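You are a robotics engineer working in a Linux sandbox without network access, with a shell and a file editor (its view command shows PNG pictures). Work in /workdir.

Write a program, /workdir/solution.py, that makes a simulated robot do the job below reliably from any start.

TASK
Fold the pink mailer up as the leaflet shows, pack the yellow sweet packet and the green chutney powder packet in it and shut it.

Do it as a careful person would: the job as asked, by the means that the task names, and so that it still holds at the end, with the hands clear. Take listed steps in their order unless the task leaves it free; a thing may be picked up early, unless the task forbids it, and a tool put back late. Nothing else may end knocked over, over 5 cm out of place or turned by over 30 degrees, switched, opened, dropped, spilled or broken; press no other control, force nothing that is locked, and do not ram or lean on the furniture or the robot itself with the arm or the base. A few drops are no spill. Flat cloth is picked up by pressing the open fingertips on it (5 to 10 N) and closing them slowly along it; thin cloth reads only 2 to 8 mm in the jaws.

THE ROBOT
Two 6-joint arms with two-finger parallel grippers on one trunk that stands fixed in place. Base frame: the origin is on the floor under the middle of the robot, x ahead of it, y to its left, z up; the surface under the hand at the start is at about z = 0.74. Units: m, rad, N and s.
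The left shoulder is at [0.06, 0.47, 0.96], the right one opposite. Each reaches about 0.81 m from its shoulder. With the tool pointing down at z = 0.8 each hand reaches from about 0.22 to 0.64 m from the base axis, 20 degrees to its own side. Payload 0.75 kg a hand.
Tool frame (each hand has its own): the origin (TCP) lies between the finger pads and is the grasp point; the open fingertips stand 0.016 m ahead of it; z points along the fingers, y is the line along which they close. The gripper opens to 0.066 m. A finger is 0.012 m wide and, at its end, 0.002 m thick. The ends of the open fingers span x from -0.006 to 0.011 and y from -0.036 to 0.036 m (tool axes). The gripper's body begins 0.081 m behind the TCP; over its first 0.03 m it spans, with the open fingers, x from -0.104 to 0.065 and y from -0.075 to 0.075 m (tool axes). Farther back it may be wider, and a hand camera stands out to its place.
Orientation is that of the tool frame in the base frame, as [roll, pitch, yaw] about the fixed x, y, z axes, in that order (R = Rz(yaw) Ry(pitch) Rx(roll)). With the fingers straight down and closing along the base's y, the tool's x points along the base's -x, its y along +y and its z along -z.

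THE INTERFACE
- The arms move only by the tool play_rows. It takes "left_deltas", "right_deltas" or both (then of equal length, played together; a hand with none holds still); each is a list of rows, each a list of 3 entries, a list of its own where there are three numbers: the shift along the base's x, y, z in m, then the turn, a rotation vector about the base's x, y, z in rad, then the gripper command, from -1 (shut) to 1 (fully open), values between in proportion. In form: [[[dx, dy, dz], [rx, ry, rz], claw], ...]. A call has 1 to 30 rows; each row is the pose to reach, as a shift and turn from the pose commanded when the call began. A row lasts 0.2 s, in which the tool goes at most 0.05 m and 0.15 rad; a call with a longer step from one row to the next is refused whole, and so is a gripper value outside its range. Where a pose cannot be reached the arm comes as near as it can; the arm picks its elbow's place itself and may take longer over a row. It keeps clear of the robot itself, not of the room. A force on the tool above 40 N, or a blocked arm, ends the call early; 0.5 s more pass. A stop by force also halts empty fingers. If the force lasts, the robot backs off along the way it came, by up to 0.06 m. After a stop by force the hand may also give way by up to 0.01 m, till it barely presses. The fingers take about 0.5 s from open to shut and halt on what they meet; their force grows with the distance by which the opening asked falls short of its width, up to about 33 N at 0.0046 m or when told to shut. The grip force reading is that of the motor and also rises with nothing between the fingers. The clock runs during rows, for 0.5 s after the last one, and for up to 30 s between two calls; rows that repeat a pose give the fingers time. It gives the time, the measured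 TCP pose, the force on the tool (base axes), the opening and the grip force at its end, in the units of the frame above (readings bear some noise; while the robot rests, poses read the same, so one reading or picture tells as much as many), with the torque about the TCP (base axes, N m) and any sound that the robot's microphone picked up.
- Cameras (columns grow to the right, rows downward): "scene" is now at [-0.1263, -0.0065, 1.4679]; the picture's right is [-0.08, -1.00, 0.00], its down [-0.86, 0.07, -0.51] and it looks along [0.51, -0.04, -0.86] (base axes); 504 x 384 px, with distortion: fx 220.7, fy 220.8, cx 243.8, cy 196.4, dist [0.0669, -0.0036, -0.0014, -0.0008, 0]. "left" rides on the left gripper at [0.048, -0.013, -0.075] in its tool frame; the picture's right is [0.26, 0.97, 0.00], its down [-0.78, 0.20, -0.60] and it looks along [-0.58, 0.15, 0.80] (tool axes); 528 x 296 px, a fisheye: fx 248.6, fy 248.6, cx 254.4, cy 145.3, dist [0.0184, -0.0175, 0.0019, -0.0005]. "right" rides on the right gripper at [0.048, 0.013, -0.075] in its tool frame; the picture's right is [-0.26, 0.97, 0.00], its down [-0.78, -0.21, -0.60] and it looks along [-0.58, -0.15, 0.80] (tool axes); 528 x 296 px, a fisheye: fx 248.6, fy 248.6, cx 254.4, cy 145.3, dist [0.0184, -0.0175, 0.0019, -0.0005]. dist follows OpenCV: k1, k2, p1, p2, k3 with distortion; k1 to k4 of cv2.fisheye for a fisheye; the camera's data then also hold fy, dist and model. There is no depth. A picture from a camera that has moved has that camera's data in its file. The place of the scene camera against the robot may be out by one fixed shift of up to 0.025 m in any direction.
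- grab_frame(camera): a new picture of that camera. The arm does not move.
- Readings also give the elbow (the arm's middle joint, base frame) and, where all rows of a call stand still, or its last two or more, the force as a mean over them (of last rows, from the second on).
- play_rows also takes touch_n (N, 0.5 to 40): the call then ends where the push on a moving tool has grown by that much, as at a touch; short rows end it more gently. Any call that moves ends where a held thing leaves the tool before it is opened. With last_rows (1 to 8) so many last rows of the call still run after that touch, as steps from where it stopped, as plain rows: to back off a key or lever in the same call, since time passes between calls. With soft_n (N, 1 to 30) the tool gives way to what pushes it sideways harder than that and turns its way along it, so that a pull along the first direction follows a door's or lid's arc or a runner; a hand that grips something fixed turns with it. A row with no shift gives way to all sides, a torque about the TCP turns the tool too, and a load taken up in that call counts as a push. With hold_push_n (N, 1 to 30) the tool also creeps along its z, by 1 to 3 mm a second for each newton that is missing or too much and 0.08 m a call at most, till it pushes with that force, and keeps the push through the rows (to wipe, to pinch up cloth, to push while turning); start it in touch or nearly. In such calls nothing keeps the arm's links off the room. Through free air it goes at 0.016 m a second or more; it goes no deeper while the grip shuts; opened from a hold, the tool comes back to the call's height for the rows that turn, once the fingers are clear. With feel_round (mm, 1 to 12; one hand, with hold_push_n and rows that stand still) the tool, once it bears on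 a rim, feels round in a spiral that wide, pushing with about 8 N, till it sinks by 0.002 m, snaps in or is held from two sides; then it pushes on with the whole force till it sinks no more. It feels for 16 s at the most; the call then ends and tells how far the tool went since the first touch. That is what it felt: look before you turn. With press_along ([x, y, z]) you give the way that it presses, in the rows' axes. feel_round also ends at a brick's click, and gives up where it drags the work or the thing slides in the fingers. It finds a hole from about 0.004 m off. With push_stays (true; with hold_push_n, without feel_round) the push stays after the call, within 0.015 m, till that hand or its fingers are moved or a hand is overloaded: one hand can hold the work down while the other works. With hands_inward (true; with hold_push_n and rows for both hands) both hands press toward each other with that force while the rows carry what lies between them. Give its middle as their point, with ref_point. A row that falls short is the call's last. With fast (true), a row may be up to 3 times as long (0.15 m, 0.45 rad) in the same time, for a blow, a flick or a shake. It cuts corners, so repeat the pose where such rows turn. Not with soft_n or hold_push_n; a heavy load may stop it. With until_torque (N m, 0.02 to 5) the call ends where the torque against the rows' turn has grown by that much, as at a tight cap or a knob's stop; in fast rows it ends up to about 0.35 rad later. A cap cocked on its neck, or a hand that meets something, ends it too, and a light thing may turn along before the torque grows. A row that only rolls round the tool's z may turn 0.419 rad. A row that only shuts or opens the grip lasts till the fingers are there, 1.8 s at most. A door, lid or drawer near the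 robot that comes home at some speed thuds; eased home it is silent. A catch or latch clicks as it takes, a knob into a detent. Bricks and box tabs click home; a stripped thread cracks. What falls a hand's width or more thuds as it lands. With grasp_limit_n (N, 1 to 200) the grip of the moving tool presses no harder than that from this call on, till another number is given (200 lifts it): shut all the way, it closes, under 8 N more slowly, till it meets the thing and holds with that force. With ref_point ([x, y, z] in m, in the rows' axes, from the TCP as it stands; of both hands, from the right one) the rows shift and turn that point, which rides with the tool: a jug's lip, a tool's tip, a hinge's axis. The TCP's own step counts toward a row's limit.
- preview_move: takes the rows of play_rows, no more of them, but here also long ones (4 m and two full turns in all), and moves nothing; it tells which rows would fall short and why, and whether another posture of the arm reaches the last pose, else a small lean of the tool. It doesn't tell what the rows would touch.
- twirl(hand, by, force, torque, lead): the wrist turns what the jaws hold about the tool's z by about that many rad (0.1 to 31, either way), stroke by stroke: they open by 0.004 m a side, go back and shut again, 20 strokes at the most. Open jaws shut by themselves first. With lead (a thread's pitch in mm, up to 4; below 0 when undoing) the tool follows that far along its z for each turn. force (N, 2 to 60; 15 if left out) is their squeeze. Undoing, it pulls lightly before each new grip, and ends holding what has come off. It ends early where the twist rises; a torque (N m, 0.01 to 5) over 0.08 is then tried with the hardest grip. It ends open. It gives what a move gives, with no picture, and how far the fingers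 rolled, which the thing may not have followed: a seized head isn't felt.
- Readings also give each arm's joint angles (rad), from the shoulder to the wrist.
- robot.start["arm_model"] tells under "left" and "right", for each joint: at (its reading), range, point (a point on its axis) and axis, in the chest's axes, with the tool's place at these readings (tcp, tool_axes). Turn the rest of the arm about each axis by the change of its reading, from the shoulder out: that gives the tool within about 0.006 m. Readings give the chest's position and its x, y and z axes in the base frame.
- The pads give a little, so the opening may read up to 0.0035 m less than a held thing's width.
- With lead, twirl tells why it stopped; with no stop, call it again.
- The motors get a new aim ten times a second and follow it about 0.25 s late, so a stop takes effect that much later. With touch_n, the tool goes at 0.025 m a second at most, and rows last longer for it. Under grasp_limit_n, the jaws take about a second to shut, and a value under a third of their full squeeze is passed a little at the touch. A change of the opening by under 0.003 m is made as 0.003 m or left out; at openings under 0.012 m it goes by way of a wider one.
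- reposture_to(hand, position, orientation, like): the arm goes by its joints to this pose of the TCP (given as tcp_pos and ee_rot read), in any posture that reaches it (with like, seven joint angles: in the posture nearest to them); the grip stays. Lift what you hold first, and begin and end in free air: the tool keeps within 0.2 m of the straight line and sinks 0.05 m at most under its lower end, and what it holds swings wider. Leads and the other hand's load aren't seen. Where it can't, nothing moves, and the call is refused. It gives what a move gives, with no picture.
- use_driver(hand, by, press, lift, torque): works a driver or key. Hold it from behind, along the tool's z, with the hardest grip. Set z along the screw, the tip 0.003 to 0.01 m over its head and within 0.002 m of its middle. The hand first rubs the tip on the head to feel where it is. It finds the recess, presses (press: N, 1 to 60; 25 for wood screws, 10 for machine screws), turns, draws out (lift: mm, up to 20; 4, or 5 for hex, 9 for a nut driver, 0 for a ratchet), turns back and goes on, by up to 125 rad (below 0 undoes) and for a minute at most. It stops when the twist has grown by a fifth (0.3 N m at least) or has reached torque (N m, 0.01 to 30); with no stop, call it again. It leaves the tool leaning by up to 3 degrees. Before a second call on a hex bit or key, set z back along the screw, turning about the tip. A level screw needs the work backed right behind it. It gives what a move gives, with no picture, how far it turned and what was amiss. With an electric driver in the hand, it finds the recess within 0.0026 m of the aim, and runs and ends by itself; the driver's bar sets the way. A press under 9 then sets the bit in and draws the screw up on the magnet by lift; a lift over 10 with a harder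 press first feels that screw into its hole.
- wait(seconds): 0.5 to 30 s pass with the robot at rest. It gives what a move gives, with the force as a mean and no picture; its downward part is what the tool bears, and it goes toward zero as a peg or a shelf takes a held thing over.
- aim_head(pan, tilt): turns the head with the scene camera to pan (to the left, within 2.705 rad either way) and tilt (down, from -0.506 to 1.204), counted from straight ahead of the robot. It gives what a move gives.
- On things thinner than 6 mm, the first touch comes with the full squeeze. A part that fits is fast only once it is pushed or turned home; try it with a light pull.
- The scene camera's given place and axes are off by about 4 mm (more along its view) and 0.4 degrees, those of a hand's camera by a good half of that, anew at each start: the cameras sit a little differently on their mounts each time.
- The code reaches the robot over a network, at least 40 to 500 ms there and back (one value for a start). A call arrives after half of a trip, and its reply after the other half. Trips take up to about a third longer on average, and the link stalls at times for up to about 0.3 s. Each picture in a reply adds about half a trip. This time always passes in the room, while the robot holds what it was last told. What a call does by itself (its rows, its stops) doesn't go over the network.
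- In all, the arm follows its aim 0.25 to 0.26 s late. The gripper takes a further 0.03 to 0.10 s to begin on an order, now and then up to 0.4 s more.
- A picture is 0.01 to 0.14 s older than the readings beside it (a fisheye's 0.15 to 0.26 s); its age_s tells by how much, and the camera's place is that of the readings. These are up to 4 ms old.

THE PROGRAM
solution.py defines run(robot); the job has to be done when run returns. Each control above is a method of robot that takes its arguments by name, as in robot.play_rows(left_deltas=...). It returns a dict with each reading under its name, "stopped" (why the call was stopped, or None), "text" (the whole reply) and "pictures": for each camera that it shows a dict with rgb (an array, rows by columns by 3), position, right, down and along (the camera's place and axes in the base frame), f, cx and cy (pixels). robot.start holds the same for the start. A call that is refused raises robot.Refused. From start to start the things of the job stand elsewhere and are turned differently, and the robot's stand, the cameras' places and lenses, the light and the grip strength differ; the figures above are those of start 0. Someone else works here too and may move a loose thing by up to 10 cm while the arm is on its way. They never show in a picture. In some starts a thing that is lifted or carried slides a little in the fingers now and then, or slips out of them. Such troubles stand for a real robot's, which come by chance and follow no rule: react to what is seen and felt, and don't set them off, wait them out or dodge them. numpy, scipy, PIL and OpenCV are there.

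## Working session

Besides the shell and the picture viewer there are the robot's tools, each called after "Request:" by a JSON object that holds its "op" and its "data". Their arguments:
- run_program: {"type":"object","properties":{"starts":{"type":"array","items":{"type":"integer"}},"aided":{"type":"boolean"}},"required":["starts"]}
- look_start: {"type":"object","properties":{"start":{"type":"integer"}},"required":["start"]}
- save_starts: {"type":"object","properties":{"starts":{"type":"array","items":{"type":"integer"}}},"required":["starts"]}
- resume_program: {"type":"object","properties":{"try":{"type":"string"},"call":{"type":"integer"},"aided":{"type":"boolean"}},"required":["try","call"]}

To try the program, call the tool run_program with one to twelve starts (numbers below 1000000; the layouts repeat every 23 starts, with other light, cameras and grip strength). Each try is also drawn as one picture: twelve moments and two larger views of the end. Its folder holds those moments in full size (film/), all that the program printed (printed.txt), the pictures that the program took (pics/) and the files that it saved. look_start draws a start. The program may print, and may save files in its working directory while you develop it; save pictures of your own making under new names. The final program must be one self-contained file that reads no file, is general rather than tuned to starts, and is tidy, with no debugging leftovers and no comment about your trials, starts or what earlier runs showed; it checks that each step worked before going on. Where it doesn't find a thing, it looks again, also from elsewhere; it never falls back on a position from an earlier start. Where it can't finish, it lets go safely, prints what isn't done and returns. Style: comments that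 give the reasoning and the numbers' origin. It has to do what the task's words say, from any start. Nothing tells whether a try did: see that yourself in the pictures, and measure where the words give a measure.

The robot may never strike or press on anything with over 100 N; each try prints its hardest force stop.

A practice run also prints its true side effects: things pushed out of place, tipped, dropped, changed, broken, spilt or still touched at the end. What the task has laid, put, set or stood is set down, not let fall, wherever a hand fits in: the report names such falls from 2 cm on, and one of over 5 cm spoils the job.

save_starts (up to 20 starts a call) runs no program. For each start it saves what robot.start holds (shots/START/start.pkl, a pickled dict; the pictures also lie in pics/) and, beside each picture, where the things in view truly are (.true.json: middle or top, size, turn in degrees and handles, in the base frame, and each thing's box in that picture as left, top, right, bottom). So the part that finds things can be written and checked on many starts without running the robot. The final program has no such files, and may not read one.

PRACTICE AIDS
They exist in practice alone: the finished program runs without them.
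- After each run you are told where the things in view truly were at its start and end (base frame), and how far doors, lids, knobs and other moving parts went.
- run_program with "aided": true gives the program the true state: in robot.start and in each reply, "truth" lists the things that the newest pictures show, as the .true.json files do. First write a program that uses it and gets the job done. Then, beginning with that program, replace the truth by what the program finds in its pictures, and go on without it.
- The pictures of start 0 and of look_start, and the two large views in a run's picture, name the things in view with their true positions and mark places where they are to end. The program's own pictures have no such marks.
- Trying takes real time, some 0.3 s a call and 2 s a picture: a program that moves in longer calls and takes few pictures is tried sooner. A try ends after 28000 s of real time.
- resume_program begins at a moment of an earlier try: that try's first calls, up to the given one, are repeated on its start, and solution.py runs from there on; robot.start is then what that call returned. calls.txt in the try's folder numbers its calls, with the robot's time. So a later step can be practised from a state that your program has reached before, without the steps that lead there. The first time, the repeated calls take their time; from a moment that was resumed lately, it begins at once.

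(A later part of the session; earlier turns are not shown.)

Request:
{"op": "run_program", "data": {"starts": [0], "aided": true}}

```text
start 0: the program ran to its end; ended at 38 s after 23 calls; force stops 0; side effects: none; picture: runs/003_start0/film.png
truly, at the start (base frame, m): pink mailer middle [0.264, 0.007, 0.741], turned -75.0 degrees; yellow sweet packet middle [0.51, 0.197, 0.751], turned 143.0 degrees; pink mailer inside top [0.268, 0.008, 0.743], turned -75.0 degrees; green chutney powder packet middle [0.473, -0.266, 0.749], turned -167.0 degrees; pink mailer right wall top middle [0.305, -0.145, 0.741], turned to 0.0 degrees (shut 90.0, open 0.0); pink mailer right inner wall middle [0.314, -0.178, 0.741], turned to 0.0 degrees (shut 90.0, open 0.0); pink mailer right outer wall middle [0.296, -0.111, 0.741], turned to -0.0 degrees (shut 90.0, open 0.0); pink mailer right back ear middle [0.377, -0.079, 0.741], turned to 0.0 degrees (shut 90.0, open 0.0); pink mailer right front ear middle [0.21, -0.124, 0.741], turned to -0.0 degrees (shut 90.0, open 0.0); pink mailer left outer wall middle [0.232, 0.126, 0.741], turned to -0.0 degrees (shut 90.0, open 0.0); pink mailer left back ear middle [0.318, 0.138, 0.741], turned to 0.0 degrees (shut 90.0, open 0.0); pink mailer right lid wing middle [0.46, -0.046, 0.741], turned to 0.0 degrees (shut 90.0, open 0.0); pink mailer back wall middle [0.349, 0.03, 0.741], turned to -0.0 degrees (shut 90.0, open 0.0); pink mailer left wall top middle [0.223, 0.159, 0.741], turned to 0.0 degrees (shut 90.0, open 0.0); pink mailer front wall middle [0.179, -0.016, 0.741], turned to 0.0 degrees (shut 90.0, open 0.0); pink mailer left inner wall middle [0.214, 0.192, 0.741], turned to 0.0 degrees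 (shut 90.0, open 0.0)
truly, at the end (base frame, m): pink mailer middle [0.264, 0.007, 0.741], turned -75.0 degrees; yellow sweet packet middle [0.51, 0.197, 0.751], turned 143.0 degrees; pink mailer inside top [0.268, 0.008, 0.743], turned -75.0 degrees; green chutney powder packet middle [0.473, -0.266, 0.749], turned -167.0 degrees; pink mailer right front ear middle [0.21, -0.124, 0.741], turned to -0.0 degrees (shut 90.0, open 0.0); pink mailer right outer wall middle [0.296, -0.111, 0.741], turned to -0.0 degrees (shut 90.0, open 0.0); pink mailer right wall top middle [0.305, -0.145, 0.741], turned to 0.0 degrees (shut 90.0, open 0.0); pink mailer right inner wall middle [0.314, -0.178, 0.741], turned to 0.0 degrees (shut 90.0, open 0.0); pink mailer front wall middle [0.179, -0.016, 0.741], turned to 0.0 degrees (shut 90.0, open 0.0); pink mailer right back ear middle [0.377, -0.079, 0.741], turned to 0.0 degrees (shut 90.0, open 0.0); pink mailer back wall middle [0.349, 0.03, 0.741], turned to -0.0 degrees (shut 90.0, open 0.0); pink mailer right lid wing middle [0.46, -0.046, 0.741], turned to 0.0 degrees (shut 90.0, open 0.0); pink mailer left front ear middle [0.151, 0.093, 0.741], turned to -0.0 degrees (shut 90.0, open 0.0); pink mailer left outer wall middle [0.232, 0.126, 0.741], turned to -0.0 degrees (shut 90.0, open 0.0); pink mailer lid middle [0.432, 0.053, 0.741], turned to -0.0 degrees (shut 90.0, open 0.0); pink mailer left back ear middle [0.318, 0.138, 0.741], turned to 0.0 degrees (shut 90.0, open 0.0)
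truly, parts that move: pink mailer right wall top turns from 90 (shut) to 0 (open) degrees: 0 at the start, 0 to 0 on the way, 0 at the end; pink mailer right inner wall turns from 90 (shut) to 0 (open) degrees: 0 at the start, 0 to 0 on the way, 0 at the end; pink mailer right outer wall turns from 90 (shut) to 0 (open) degrees: -0 at the start, -0 to -0 on the way, -0 at the end; pink mailer right back ear turns from 90 (shut) to 0 (open) degrees: 0 at the start, 0 to 0 on the way, 0 at the end; pink mailer right front ear turns from 90 (shut) to 0 (open) degrees: -0 at the start, -0 to -0 on the way, -0 at the end; pink mailer left outer wall turns from 90 (shut) to 0 (open) degrees: -0 at the start, -0 to -0 on the way, -0 at the end; pink mailer left back ear turns from 90 (shut) to 0 (open) degrees: 0 at the start, 0 to 0 on the way, 0 at the end; pink mailer right lid wing turns from 90 (shut) to 0 (open) degrees: 0 at the start, 0 to 0 on the way, 0 at the end
ight front ear', 'centre': [0.21, -0.124, 0.741], 'handles': [[0.218, -0.142, 0.741]], 'moves': 'turns', 'axis': [-0.97, -0.26, 0.0], 'pivot': [0.201, -0.1, 0.741], 'now': -0.0, 'shut_open': [90.0, 0.0]}, {'name': 'pink mailer right outer wall', 'centre': [0.296, -0.111, 0.741], 'moves': 'turns', 'axis': [-0.97, -0.26, 0.0], 'pivot': [0.288, -0.08, 0.741], 'now': -0.0, 'shut_open': [90.0, 0.0]}, {'name': 'pink mailer right wall top', 'centre': [0.305, -0.145, 0.741], 'moves': 'turns', 'axis': [-0.97, -0.26, 0.0], 'pivot': [0.304, -0.141, 0.741], 'now': 0.0, 'shut_open': [90.0, 0.0]}, {'name': 'pink mailer right inner wall', 'centre': [0.314, -0.178, 0.741], 'handles': [[0.32, -0.2, 0.741]], 'moves': 'turns', 'axis': [-0.97, -0.26, 0.0], 'pivot': [0.306, -0.148, 0.741], 'now': 0.0, 'shut_open': [90.0, 0.0]},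 {'name': 'pink mailer front wall', 'centre': [0.179, -0.016, 0.741], 'moves': 'turns', 'axis': [-0.26, 0.97, 0.0], 'pivot': [0.209, -0.007, 0.741], 'now': 0.0, 'shut_open': [90.0, 0.0]}, {'name': 'pink mailer right back ear', 'centre': [0.377, -0.079, 0.741], 'handles': [[0.378, -0.099, 0.741]], 'moves': 'turns', 'axis': [-0.97, -0.26, 0.0], 'pivot': [0.372, -0.054, 0.741], 'now': 0.0, 'shut_open': [90.0, 0.0]}, {'name': 'pink mailer back wall', 'centre': [0.349, 0.03, 0.741], 'moves': 'turns', 'axis': [0.26, -0.97, 0.0], 'pivot': [0.318, 0.022, 0.741], 'now': -0.0, 'shut_open': [90.0, 0.0]}, {'name': 'pink mailer right lid wing', 'centre': [0.46, -0.046, 0.741], 'handles': [[0.476, -0.065, 0.741]], 'moves': 'turns', 'axis': [-0.97, -0.26, 0.0], 'pivot': [0.451, -0.024, 0.741], 'now': 0.0, 'shut_open': [90.0, 0.0]}, {'name': 'pink mailer left front ear', 'centre': [0.151, 0.093, 0.741], 'handles': [[0.15, 0.113, 0.741]], 'moves': 'turns', 'axis': [0.97, 0.26, 0.0], 'pivot': [0.155, 0.068, 0.741], 'now': -0.0, 'shut_open': [90.0, 0.0]}, {'name': 'pink mailer left outer wall', 'centre': [0.232, 0.126, 0.741], 'moves': 'turns', 'axis': [0.97, 0.26, 0.0], 'pivot': [0.24, 0.095, 0.741], 'now': -0.0, 'shut_open': [90.0, 0.0]}, {'name': 'pink mailer lid', 'centre': [0.432, 0.053, 0.741], 'moves': 'turns', 'axis': [0.26, -0.97, 0.0], 'pivot': [0.379, 0.038, 0.741], 'now': -0.0, 'shut_open': [90.0, 0.0]}, {'name': 'pink mailer left back ear', 'centre': [0.318, 0.138, 0.741], 'handles': [[0.309, 0.156, 0.741]], 'moves': 'turns', 'axis': [0.97, 0.26, 0.0], 'pivot': [0.327, 0.115, 0.741], 'now': 0.0, 'shut_open': [90.0, 0.0]}], 'pictures': {}}
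['Refused', 'start']
```

```bash
cd /workdir; ls runs/003_start0 runs/003_start0/*/; cat runs/003_start0/calls.txt | cut -c1-200; head -c 2500 runs/003_start0/printed.txt; grep -n "row" runs/003_start0/printed.txt | cut -c1-500 | tail -3
```

```text
runs/003_start0:
calls.txt
film
film.png
pics
printed.txt
solution.py

runs/003_start0/film/:
00_0s.png
01_3s.png
02_3s.png
03_10s.png
04_15s.png
05_15s.png
06_23s.png
07_23s.png
08_30s.png
09_35s.png
10_35s.png
11_38s.png

runs/003_start0/pics/:
000_left.json
000_left.png
000_right.json
000_right.png
000_scene.json
000_scene.png
002_scene.json
002_scene.png
004_left.json
004_left.png
007_left.json
007_left.png
009_left.json
009_left.png
012_left.json
012_left.png
016_right.json
016_right.png
018_right.json
018_right.png
021_right.json
021_right.png
023_right.json
023_right.png
027_right.json
027_right.png
1 2.8 s play_rows
2 3.1 s grab_frame
3 6.9 s play_rows
4 7.3 s grab_frame
5 9.6 s play_rows
6 10.1 s grab_frame
7 12.2 s play_rows
8 12.6 s grab_frame
9 15.0 s play_rows
10 15.4 s grab_frame
11 19.7 s play_rows
12 23.2 s play_rows
13 23.6 s grab_frame
14 25.9 s play_rows
15 26.3 s grab_frame
16 29.9 s play_rows
17 30.3 s grab_frame
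18 32.8 s play_rows
19 33.2 s grab_frame
20 35.3 s play_rows
21 37.2 s wait
22 37.7 s grab_frame
23 38.3 s preview_move
t: 2.8
left_tcp_pos: [0.3007, 0.3012, 1.0535]
left_ee_rot: [-3.134, -0.005, 3.141]
left_force: [1.9, -1.6, 1.4]
left_mean force: [1.92, -1.98, 1.09]
left_wrist_torque: [0.04, -0.01, 0.08]
left_grip_width: 0.0661
left_gripper_force: 0.2
left_joint angles: [0.606, -0.215, 0.0, 1.827, 0.01, 1.531, 0.604]
left_elbow: [0.0549, 0.4728, 1.2659]
right_tcp_pos: [0.3017, -0.2978, 1.053]
right_ee_rot: [3.136, 0.002, -3.138]
right_force: [2.6, 2.1, 0.7]
right_mean force: [2.08, 2.06, 1.53]
right_wrist_torque: [0.0, -0.05, -0.04]
right_grip_width: 0.0661
right_gripper_force: 0.0
right_joint angles: [0.616, -0.209, 0.0, 1.822, 0.003, 1.524, 0.611]
right_elbow: [0.0569, -0.472, 1.266]
left joints allow a turn about the tool's z of: [3.665, -2.443]
right joints allow a turn about the tool's z of: [2.443, -3.665]
chest position: [0.0002, -0.0001, 0.9601]
chest axes: [[1.0, 0.0, 0.0], [0.0, 1.0, 0.0], [0.0, 0.0, 1.0]]
head pan, tilt: [-0.08, 1.033]
[] ['stopped', 'text', 't', 'left_tcp_pos', 'left_ee_rot', 'left_force', 'left_mean force', 'left_wrist_torque', 'left_grip_width', 'left_gripper_force', 'left_joint angles', 'left_elbow', 'right_tcp_pos', 'right_ee_rot', 'right_force', 'right_mean force', 'right_wrist_torque', 'right_grip_width', 'right_gripper_force', 'right_joint angles', 'right_elbow', "left joints allow a turn about the tool's z of", "right joints allow a turn about the tool's z of", 'chest position', 'chest axes', 'head pan, tilt', 'truth', 'pictures']
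t: 6.9
left_tcp_pos: [0.5486, 0.1348, 1.0154]
left_ee_rot: [3.14, 0.567, 3.13]
left_force: [-3.1, 4.3, -0.8]
left_mean force: [-3.91, 3.25, -1.44]
left_wrist_torque: [0.0, 0.01, 0.0]
left_grip_width: 0.0661
left_gripper_force: 0.0
left_joint angles: [0.719, 0.546, 0.0, 1.028, -0.393, 1.147, 0.792]
left_elbow: [0.2162, 0.3343, 1.1851]
right_tcp_pos: [0.3017, -0.2979, 1.053]
right_ee_rot: [3.135, 0.002, -3.138]
right_force: [1.8, 2.4, 0.7]
right_mean force: [1.79, 2.02, 0.99]
right_wrist_torque: [0.01, -0.06, -0.03]
right_grip_width: 0.0661
right_gripper_force: 0.1
right_joint angles: [0.616, -0.209, 0.0, 1.822, 0.003, 1.524, 0.611]
right_elbow: [0.0569, -0.472, 1.266]
left joints allow a turn about the tool's z of: [3.84, -2.269]
chest position: [0.0002, -0.0001, 0.9601]
chest axes: [[1.0, 0.0, 0.0], [0.0, 1.0, 0.0], [0.0, 0.0, 1.0]]
head pan, tilt: [-0.08, 1.033]
[] ['stopped', 'text', 't', 'left_tcp_pos', 'left_ee_rot', 'left_force', 'left_mean force', 'left_wrist_torque', 'left_grip_width', 'left_gripper_fo83:left hand out of reach, approached as far as the arm can: row 5 (row 5: the arm is stretched; short by 0.015 m and 0.0 rad)
265:{'stopped': None, 'text': 'right hand would fall short: row 1 (row 1: joint 2 at its end (1 is at the shoulder); short by 0.413 m and 0.0 rad; no clear posture reaches the last pose from here)', 'right hand would fall short': 'row 1 (row 1: joint 2 at its end (1 is at the shoulder); short by 0.413 m and 0.0 rad; no clear posture reaches the last pose from here)', 'truth': [{'name': 'pink mailer', 'centre': [0.264, 0.007, 0.741], 'size': [0.181, 0.113, 0.003], 'yaw': -75.0, 'tilt': 0, 'foot_t
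```

View /workdir/runs/003_start0/film.png

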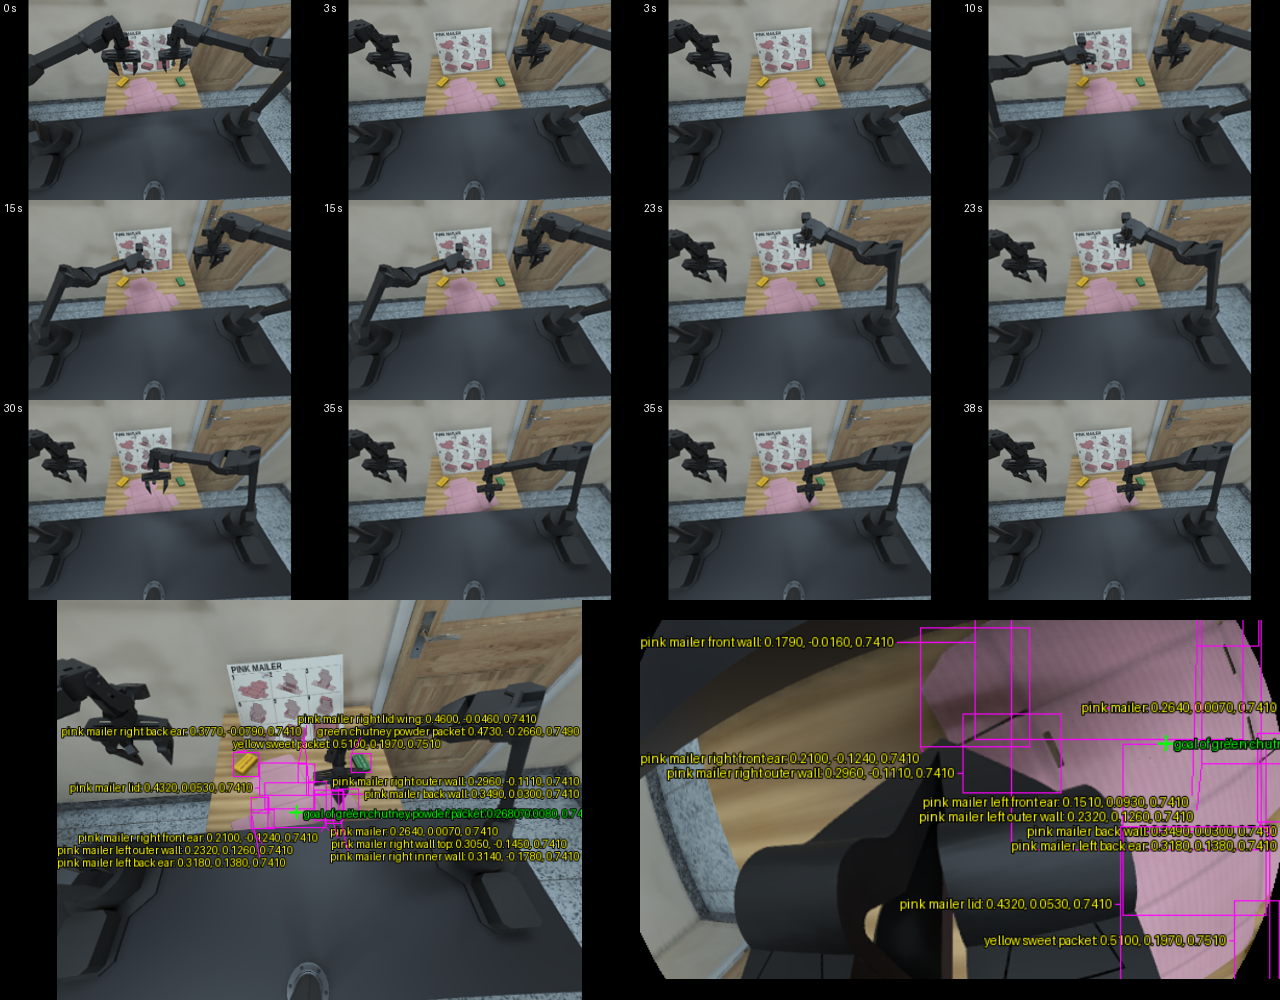

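```bash
cd /workdir; python3 -c "
import cv2,numpy as np
P='runs/003_start0/pics/'
L=[cv2.imread(P+n+'.png')[::-1,::-1] for n in ['004_left','007_left','009_left','012_left','016_right','018_right']]
cv2.imwrite('v/a.png',cv2.resize(np.vstack([np.hstack(L[i:i+2]) for i in (0,2,4)]),None,fx=1.7,fy=1.7,interpolation=cv2.INTER_CUBIC))
L=[cv2.imread(P+n+'.png')[::-1,::-1] for n in ['021_right','023_right','027_right']]
L.append(cv2.resize(cv2.imread(P+'002_scene.png')[50:198,110:374],(528,296)))
cv2.imwrite('v/b.png',cv2.resize(np.vstack([np.hstack(L[i:i+2]) for i in (0,2)]),None,fx=1.7,fy=1.7,interpolation=cv2.INTER_CUBIC))
"
```

```text
(no output)
```

View /workdir/v/a.png

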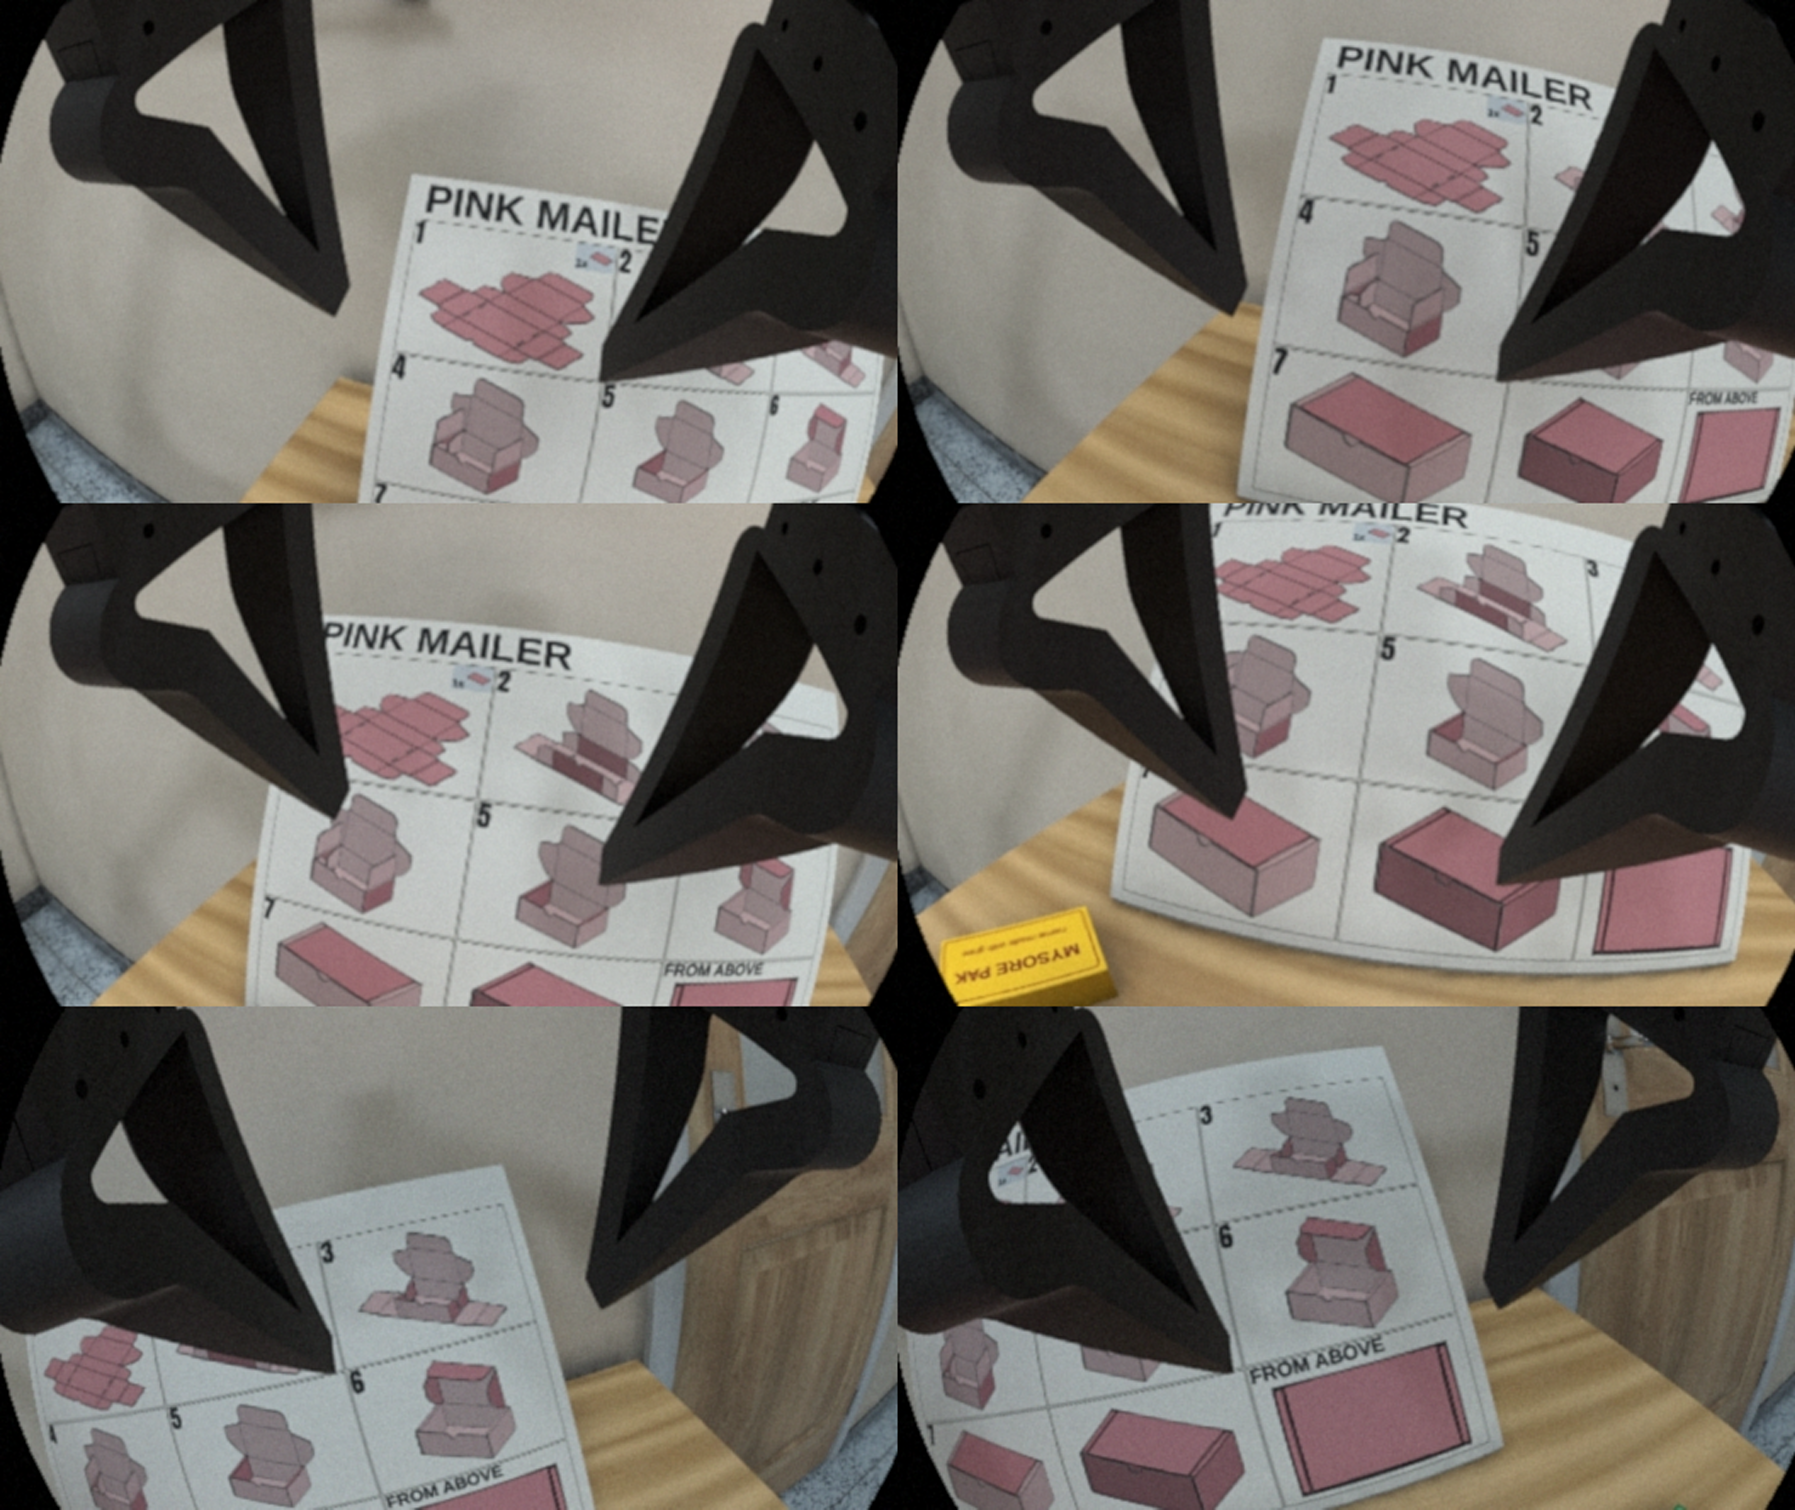

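View /workdir/v/b.png

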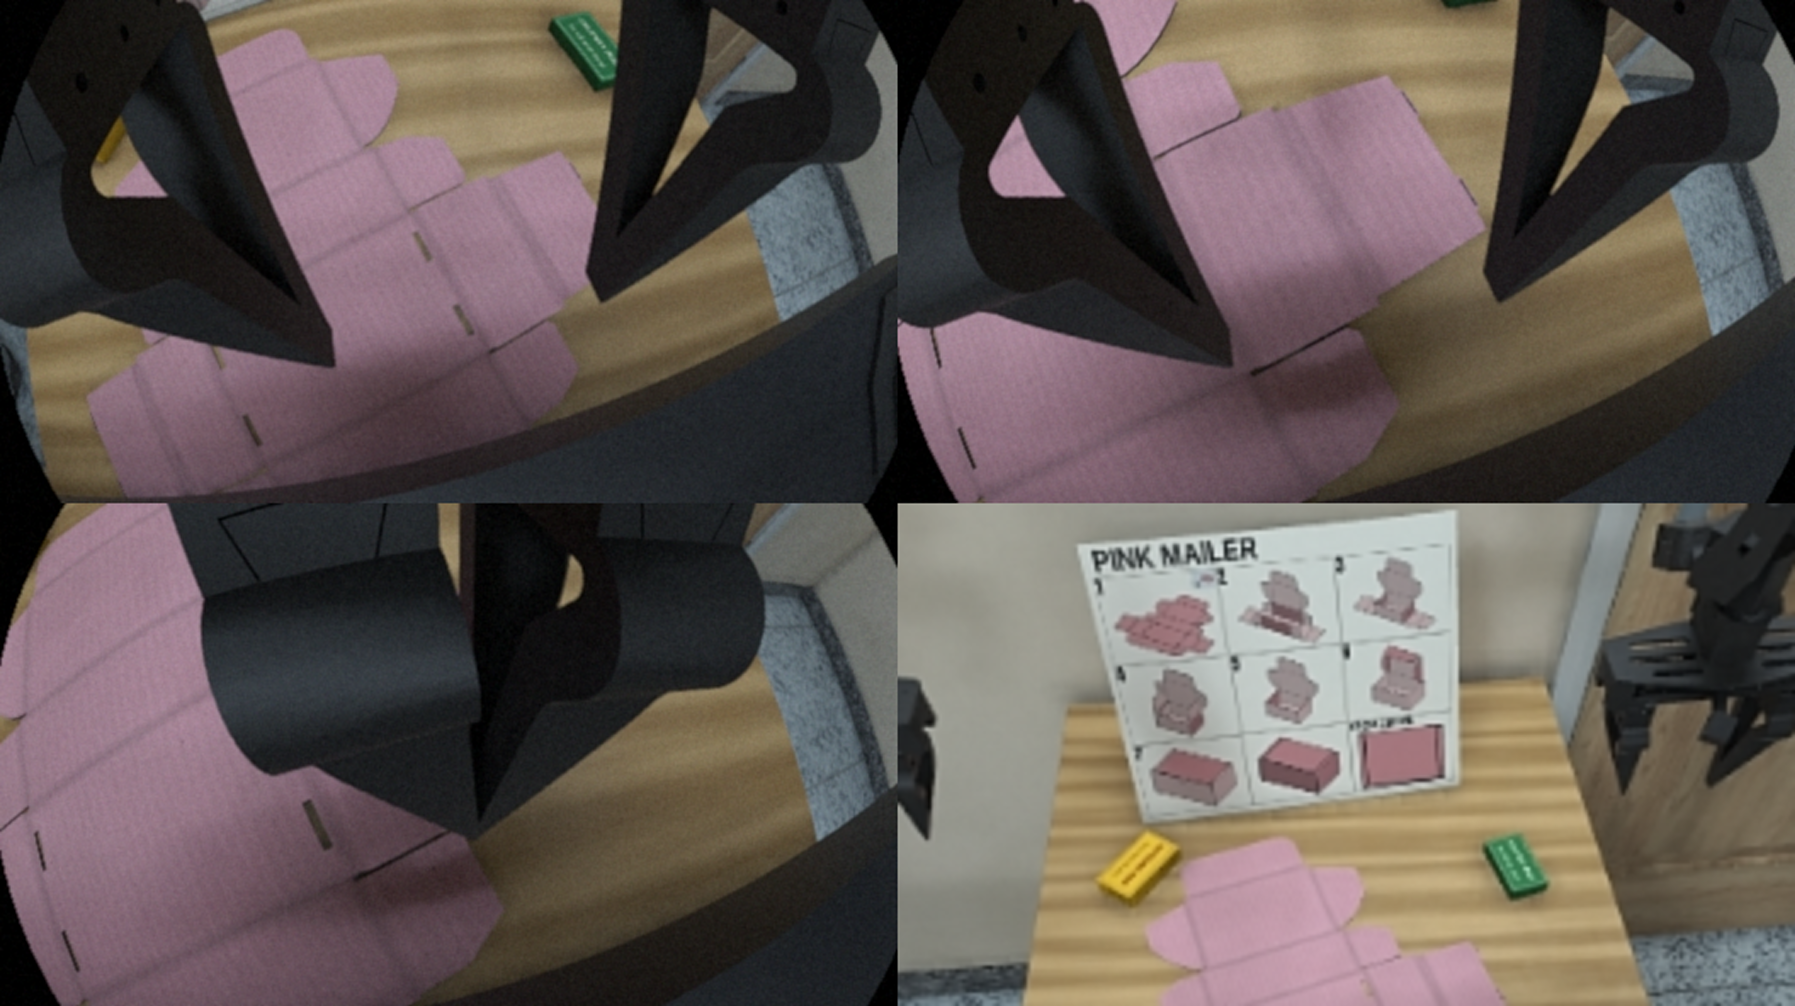

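```bash
cd /workdir; grep -E "^(t:|left_tcp|left_ee|left hand|right_tcp|right_ee|right hand|right_grip)" runs/003_start0/printed.txt | cut -c1-160 | awk '/^t:/{printf "\n"}{printf "%s | ",$0}' | sed 's/right_//g;s/left_//g' ; echo; pip list 2>/dev/null | head -50; which gcc g++ cc
python3 - <<'E'
import pickle,numpy as np
for s in (0,1,2,3):
    d=pickle.load(open(f'/workdir/shots/{s}/start.pkl','rb'))
    m=d['arm_model']['left']
    P=np.array(m['point']); print(np.linalg.norm(np.diff(np.vstack([P,m['tcp']]),axis=0),axis=1).round(4), P[0], d['chest position'], d['head pan, tilt'], d['pictures']['scene']['position'], d['pictures']['scene']['f'],d['pictures']['scene']['rgb'].shape, d['pictures']['left']['f'],d['pictures']['left']['rgb'].shape)
    from scipy.spatial.transform import Rotation as Rot
    for h in ('left','right'):
        R=Rot.from_euler('xyz',d[h+'_ee_rot']).as_matrix(); p=d['pictures'][h]
        print('   ',(R.T@(p['position']-d[h+'_tcp_pos'])).round(4),(R.T@p['along']).round(3),(R.T@p['right']).round(3),p['cx'],p['cy'],p['dist'])
E
```

```text
t: 2.8 | tcp_pos: [0.3007, 0.3012, 1.0535] | ee_rot: [-3.134, -0.005, 3.141] | tcp_pos: [0.3017, -0.2978, 1.053] | ee_rot: [3.136, 0.002, -3.138] | grip_width: 0.0661 | gripper_force: 0.0 | 
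t: 6.9 | tcp_pos: [0.5486, 0.1348, 1.0154] | ee_rot: [3.14, 0.567, 3.13] | tcp_pos: [0.3017, -0.2979, 1.053] | ee_rot: [3.135, 0.002, -3.138] | grip_width: 0.0661 | gripper_force: 0.1 | 
t: 9.6 | tcp_pos: [0.5292, 0.1332, 0.9186] | ee_rot: [-3.136, 0.576, 3.133] | tcp_pos: [0.3017, -0.2979, 1.053] | ee_rot: [3.135, 0.002, -3.138] | grip_width: 0.0661 | gripper_force: 0.2 | 
t: 12.2 | tcp_pos: [0.5432, 0.0368, 0.9882] | ee_rot: [3.14, 0.574, 3.133] | left hand out of reach, approached as far as the arm can: row 5 (row 5: the arm is stretched; short by 0.015 m and 0.0 rad) | tcp_pos: [0.3017, -0.2979, 1.053] | ee_rot: [3.135, 0.002, -3.138] | grip_width: 0.0661 | gripper_force: 0.1 | 
t: 15.0 | tcp_pos: [0.5224, 0.0389, 0.8767] | ee_rot: [3.122, 0.56, 3.119] | tcp_pos: [0.3017, -0.2979, 1.053] | ee_rot: [3.135, 0.002, -3.138] | grip_width: 0.0661 | gripper_force: 0.0 | 
t: 19.7 | tcp_pos: [0.2947, 0.3334, 1.0284] | ee_rot: [-3.129, -0.005, 3.14] | tcp_pos: [0.3016, -0.2979, 1.053] | ee_rot: [3.135, 0.002, -3.138] | grip_width: 0.0661 | gripper_force: 0.1 | 
t: 23.2 | tcp_pos: [0.2946, 0.3334, 1.0284] | ee_rot: [-3.129, -0.005, 3.14] | tcp_pos: [0.5498, -0.1346, 1.015] | ee_rot: [-3.14, 0.57, -3.136] | grip_width: 0.0661 | gripper_force: 0.1 | 
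t: 25.9 | tcp_pos: [0.2946, 0.3334, 1.0284] | ee_rot: [-3.129, -0.005, 3.14] | tcp_pos: [0.5306, -0.1332, 0.9201] | ee_rot: [3.14, 0.583, -3.134] | grip_width: 0.0661 | gripper_force: 0.0 | 
t: 29.9 | tcp_pos: [0.2946, 0.3334, 1.0284] | ee_rot: [-3.129, -0.005, 3.14] | tcp_pos: [0.2507, -0.0546, 0.9499] | ee_rot: [-3.135, -0.414, 3.133] | grip_width: 0.0661 | gripper_force: 0.1 | 
t: 32.8 | tcp_pos: [0.2946, 0.3334, 1.0284] | ee_rot: [-3.129, -0.005, 3.14] | tcp_pos: [0.2459, -0.1319, 0.8468] | ee_rot: [-3.128, -0.424, 3.131] | grip_width: 0.0661 | gripper_force: 0.1 | 
t: 35.3 | tcp_pos: [0.2946, 0.3334, 1.0284] | ee_rot: [-3.129, -0.005, 3.14] | tcp_pos: [0.2463, -0.1317, 0.8466] | ee_rot: [-3.133, -0.419, 3.136] | grip_width: 0.0 | gripper_force: 25.4 | 
[0.0481 0.     0.3058 0.2    0.1    0.1047 0.095 ] [ 0.06    0.47   -0.0481] [0.0002, -0.0001, 0.9601] [-0.08, 1.033] [-0.1263 -0.0065  1.4679] 220.7 (384, 504, 3) 248.6 (296, 528, 3)
    [ 0.0476 -0.0133 -0.0756] [-0.578  0.152  0.802] [ 0.253  0.967 -0.001] 254.4 145.3 [ 0.0184 -0.0175  0.0019 -0.0005]
    [ 0.0478  0.0124 -0.0752] [-0.577 -0.153  0.803] [-0.257  0.966 -0.001] 254.4 145.3 [ 0.0184 -0.0175  0.0019 -0.0005]
[0.048  0.     0.3059 0.2    0.1    0.1047 0.095 ] [ 0.06   0.47  -0.048] [0.0, -0.0002, 0.96] [0.222, 1.107] [-0.1344  0.0164  1.4623] 225.2 (384, 504, 3) 248.6 (296, 528, 3)
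    [ 0.0477 -0.0134 -0.0755] [-0.578  0.151  0.802] [0.256 0.967 0.002] 254.4 145.3 [ 0.0184 -0.0175  0.0019 -0.0005]
    [ 0.0476  0.0125 -0.075 ] [-0.579 -0.154  0.801] [-0.256  0.967  0.   ] 254.4 145.3 [ 0.0184 -0.0175  0.0019 -0.0005]
[0.0481 0.     0.3058 0.2    0.1    0.1047 0.095 ] [ 0.06    0.47   -0.0481] [-0.0001, -0.0001, 0.9598] [-0.106, 1.121] [-0.1343 -0.0078  1.4613] 236.8 (384, 504, 3) 248.6 (296, 528, 3)
    [ 0.0479 -0.0134 -0.0759] [-0.577  0.154  0.802] [ 0.257  0.966 -0.001] 254.4 145.3 [ 0.0184 -0.0175  0.0019 -0.0005]
    [ 0.0477  0.0125 -0.075 ] [-0.577 -0.152  0.802] [-0.256  0.967 -0.001] 254.4 145.3 [ 0.0184 -0.0175  0.0019 -0.0005]
[0.048  0.     0.3059 0.2    0.1    0.1047 0.095 ] [ 0.06   0.47  -0.048] [0.0002, -0.0, 0.9602] [0.276, 1.086] [-0.1336  0.0207  1.4638] 217.7 (384, 504, 3) 248.6 (296, 528, 3)
    [ 0.0477 -0.0134 -0.0758] [-0.577  0.153  0.802] [0.256 0.967 0.   ] 254.4 145.3 [ 0.0184 -0.0175  0.0019 -0.0005]
    [ 0.0475  0.0125 -0.0749] [-0.578 -0.153  0.802] [-0.255  0.967  0.   ] 254.4 145.3 [ 0.0184 -0.0175  0.0019 -0.0005]which: no gcc in (/usr/local/sbin:/usr/local/bin:/usr/sbin:/usr/bin:/sbin:/bin)
which: no g++ in (/usr/local/sbin:/usr/local/bin:/usr/sbin:/usr/bin:/sbin:/bin)
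which: no cc in (/usr/local/sbin:/usr/local/bin:/usr/sbin:/usr/bin:/sbin:/bin)
```

```bash
cd /workdir; python3 - <<'E'
import pickle,numpy as np
from scipy.spatial.transform import Rotation as Rot
np.set_printoptions(precision=4,suppress=True)
d=pickle.load(open('shots/0/start.pkl','rb'))
for h in ('left','right'):
    m=d['arm_model'][h]
    P=np.array(m['point']);A=np.array(m['axis']);tcp=np.array(m['tcp']);R=np.array(m['tool_axes']).T
    for i in range(7):
        if i==2: continue
        Q=Rot.from_rotvec(-A[i]/np.linalg.norm(A[i])*m['at'][i]).as_matrix()
        for j in range(i+1,7):
            P[j]=P[i]+Q@(P[j]-P[i]);A[j]=Q@A[j]
        tcp=P[i]+Q@(tcp-P[i]);R=Q@R
    print(h);print(np.hstack([P,A]));print(tcp);print(R)
E
python3 - <<'E'
import pickle,numpy as np,cv2
# platform's front edge
L=[]
for s in (0,3,7,22):
    d=pickle.load(open(f'/workdir/shots/{s}/start.pkl','rb'));p=d['pictures']['scene']
    im=p['rgb'][:,:,::-1].copy()
    K=np.array([[p['f'],0,p['cx']],[0,p['fy'],p['cy']],[0,0,1]])
    R=np.array([p['right'],p['down'],p['along']])
    def pr(X): 
        X=(np.array(X,float)-p['position'])@R.T
        return cv2.projectPoints(X,np.zeros(3),np.zeros(3),K,p['dist'])[0][:,0]
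    for x,z,c in ((0.15,0.84,(0,0,255)),(0.1,0.74,(0,255,0)),(0.2,0.74,(255,0,0))):
        for q in pr([[x,y,z] for y in np.arange(-0.6,0.61,0.1)]): cv2.circle(im,tuple(int(round(a)) for a in q),1,c,-1)
    L.append(im)
cv2.imwrite('/workdir/v/a.png',cv2.resize(np.vstack([np.hstack(L[:2]),np.hstack(L[2:])]),None,fx=1.5,fy=1.5))
E
```

```text
left
[[ 0.06    0.47   -0.0481  0.      0.     -1.    ]
 [ 0.06    0.47    0.     -0.      1.      0.    ]
 [ 0.06    0.47    0.      0.      0.      0.    ]
 [ 0.1195  0.47    0.3    -0.      1.     -0.    ]
 [ 0.1195  0.47    0.5    -0.0001  0.     -1.    ]
 [ 0.1195  0.47    0.6    -0.0001  1.     -0.    ]
 [ 0.1195  0.47    0.7047 -0.0001 -0.0001 -1.    ]]
[0.1194 0.47   0.7997]
[[ 1.      0.0007 -0.0007]
 [-0.0007  1.      0.0001]
 [ 0.0006 -0.0001  1.    ]]
right
[[ 0.06   -0.47   -0.048   0.      0.      1.    ]
 [ 0.06   -0.47   -0.     -0.      1.      0.    ]
 [ 0.06   -0.47   -0.      0.      0.      0.    ]
 [ 0.1195 -0.47    0.3    -0.      1.     -0.    ]
 [ 0.1195 -0.47    0.5    -0.0001  0.      1.    ]
 [ 0.1195 -0.47    0.6     0.      1.     -0.    ]
 [ 0.1194 -0.47    0.7047 -0.      0.      1.    ]]
[ 0.1194 -0.47    0.7998]
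[[ 1.     -0.0008 -0.0008]
 [ 0.0009  1.      0.    ]
 [ 0.0008  0.      1.    ]]
```

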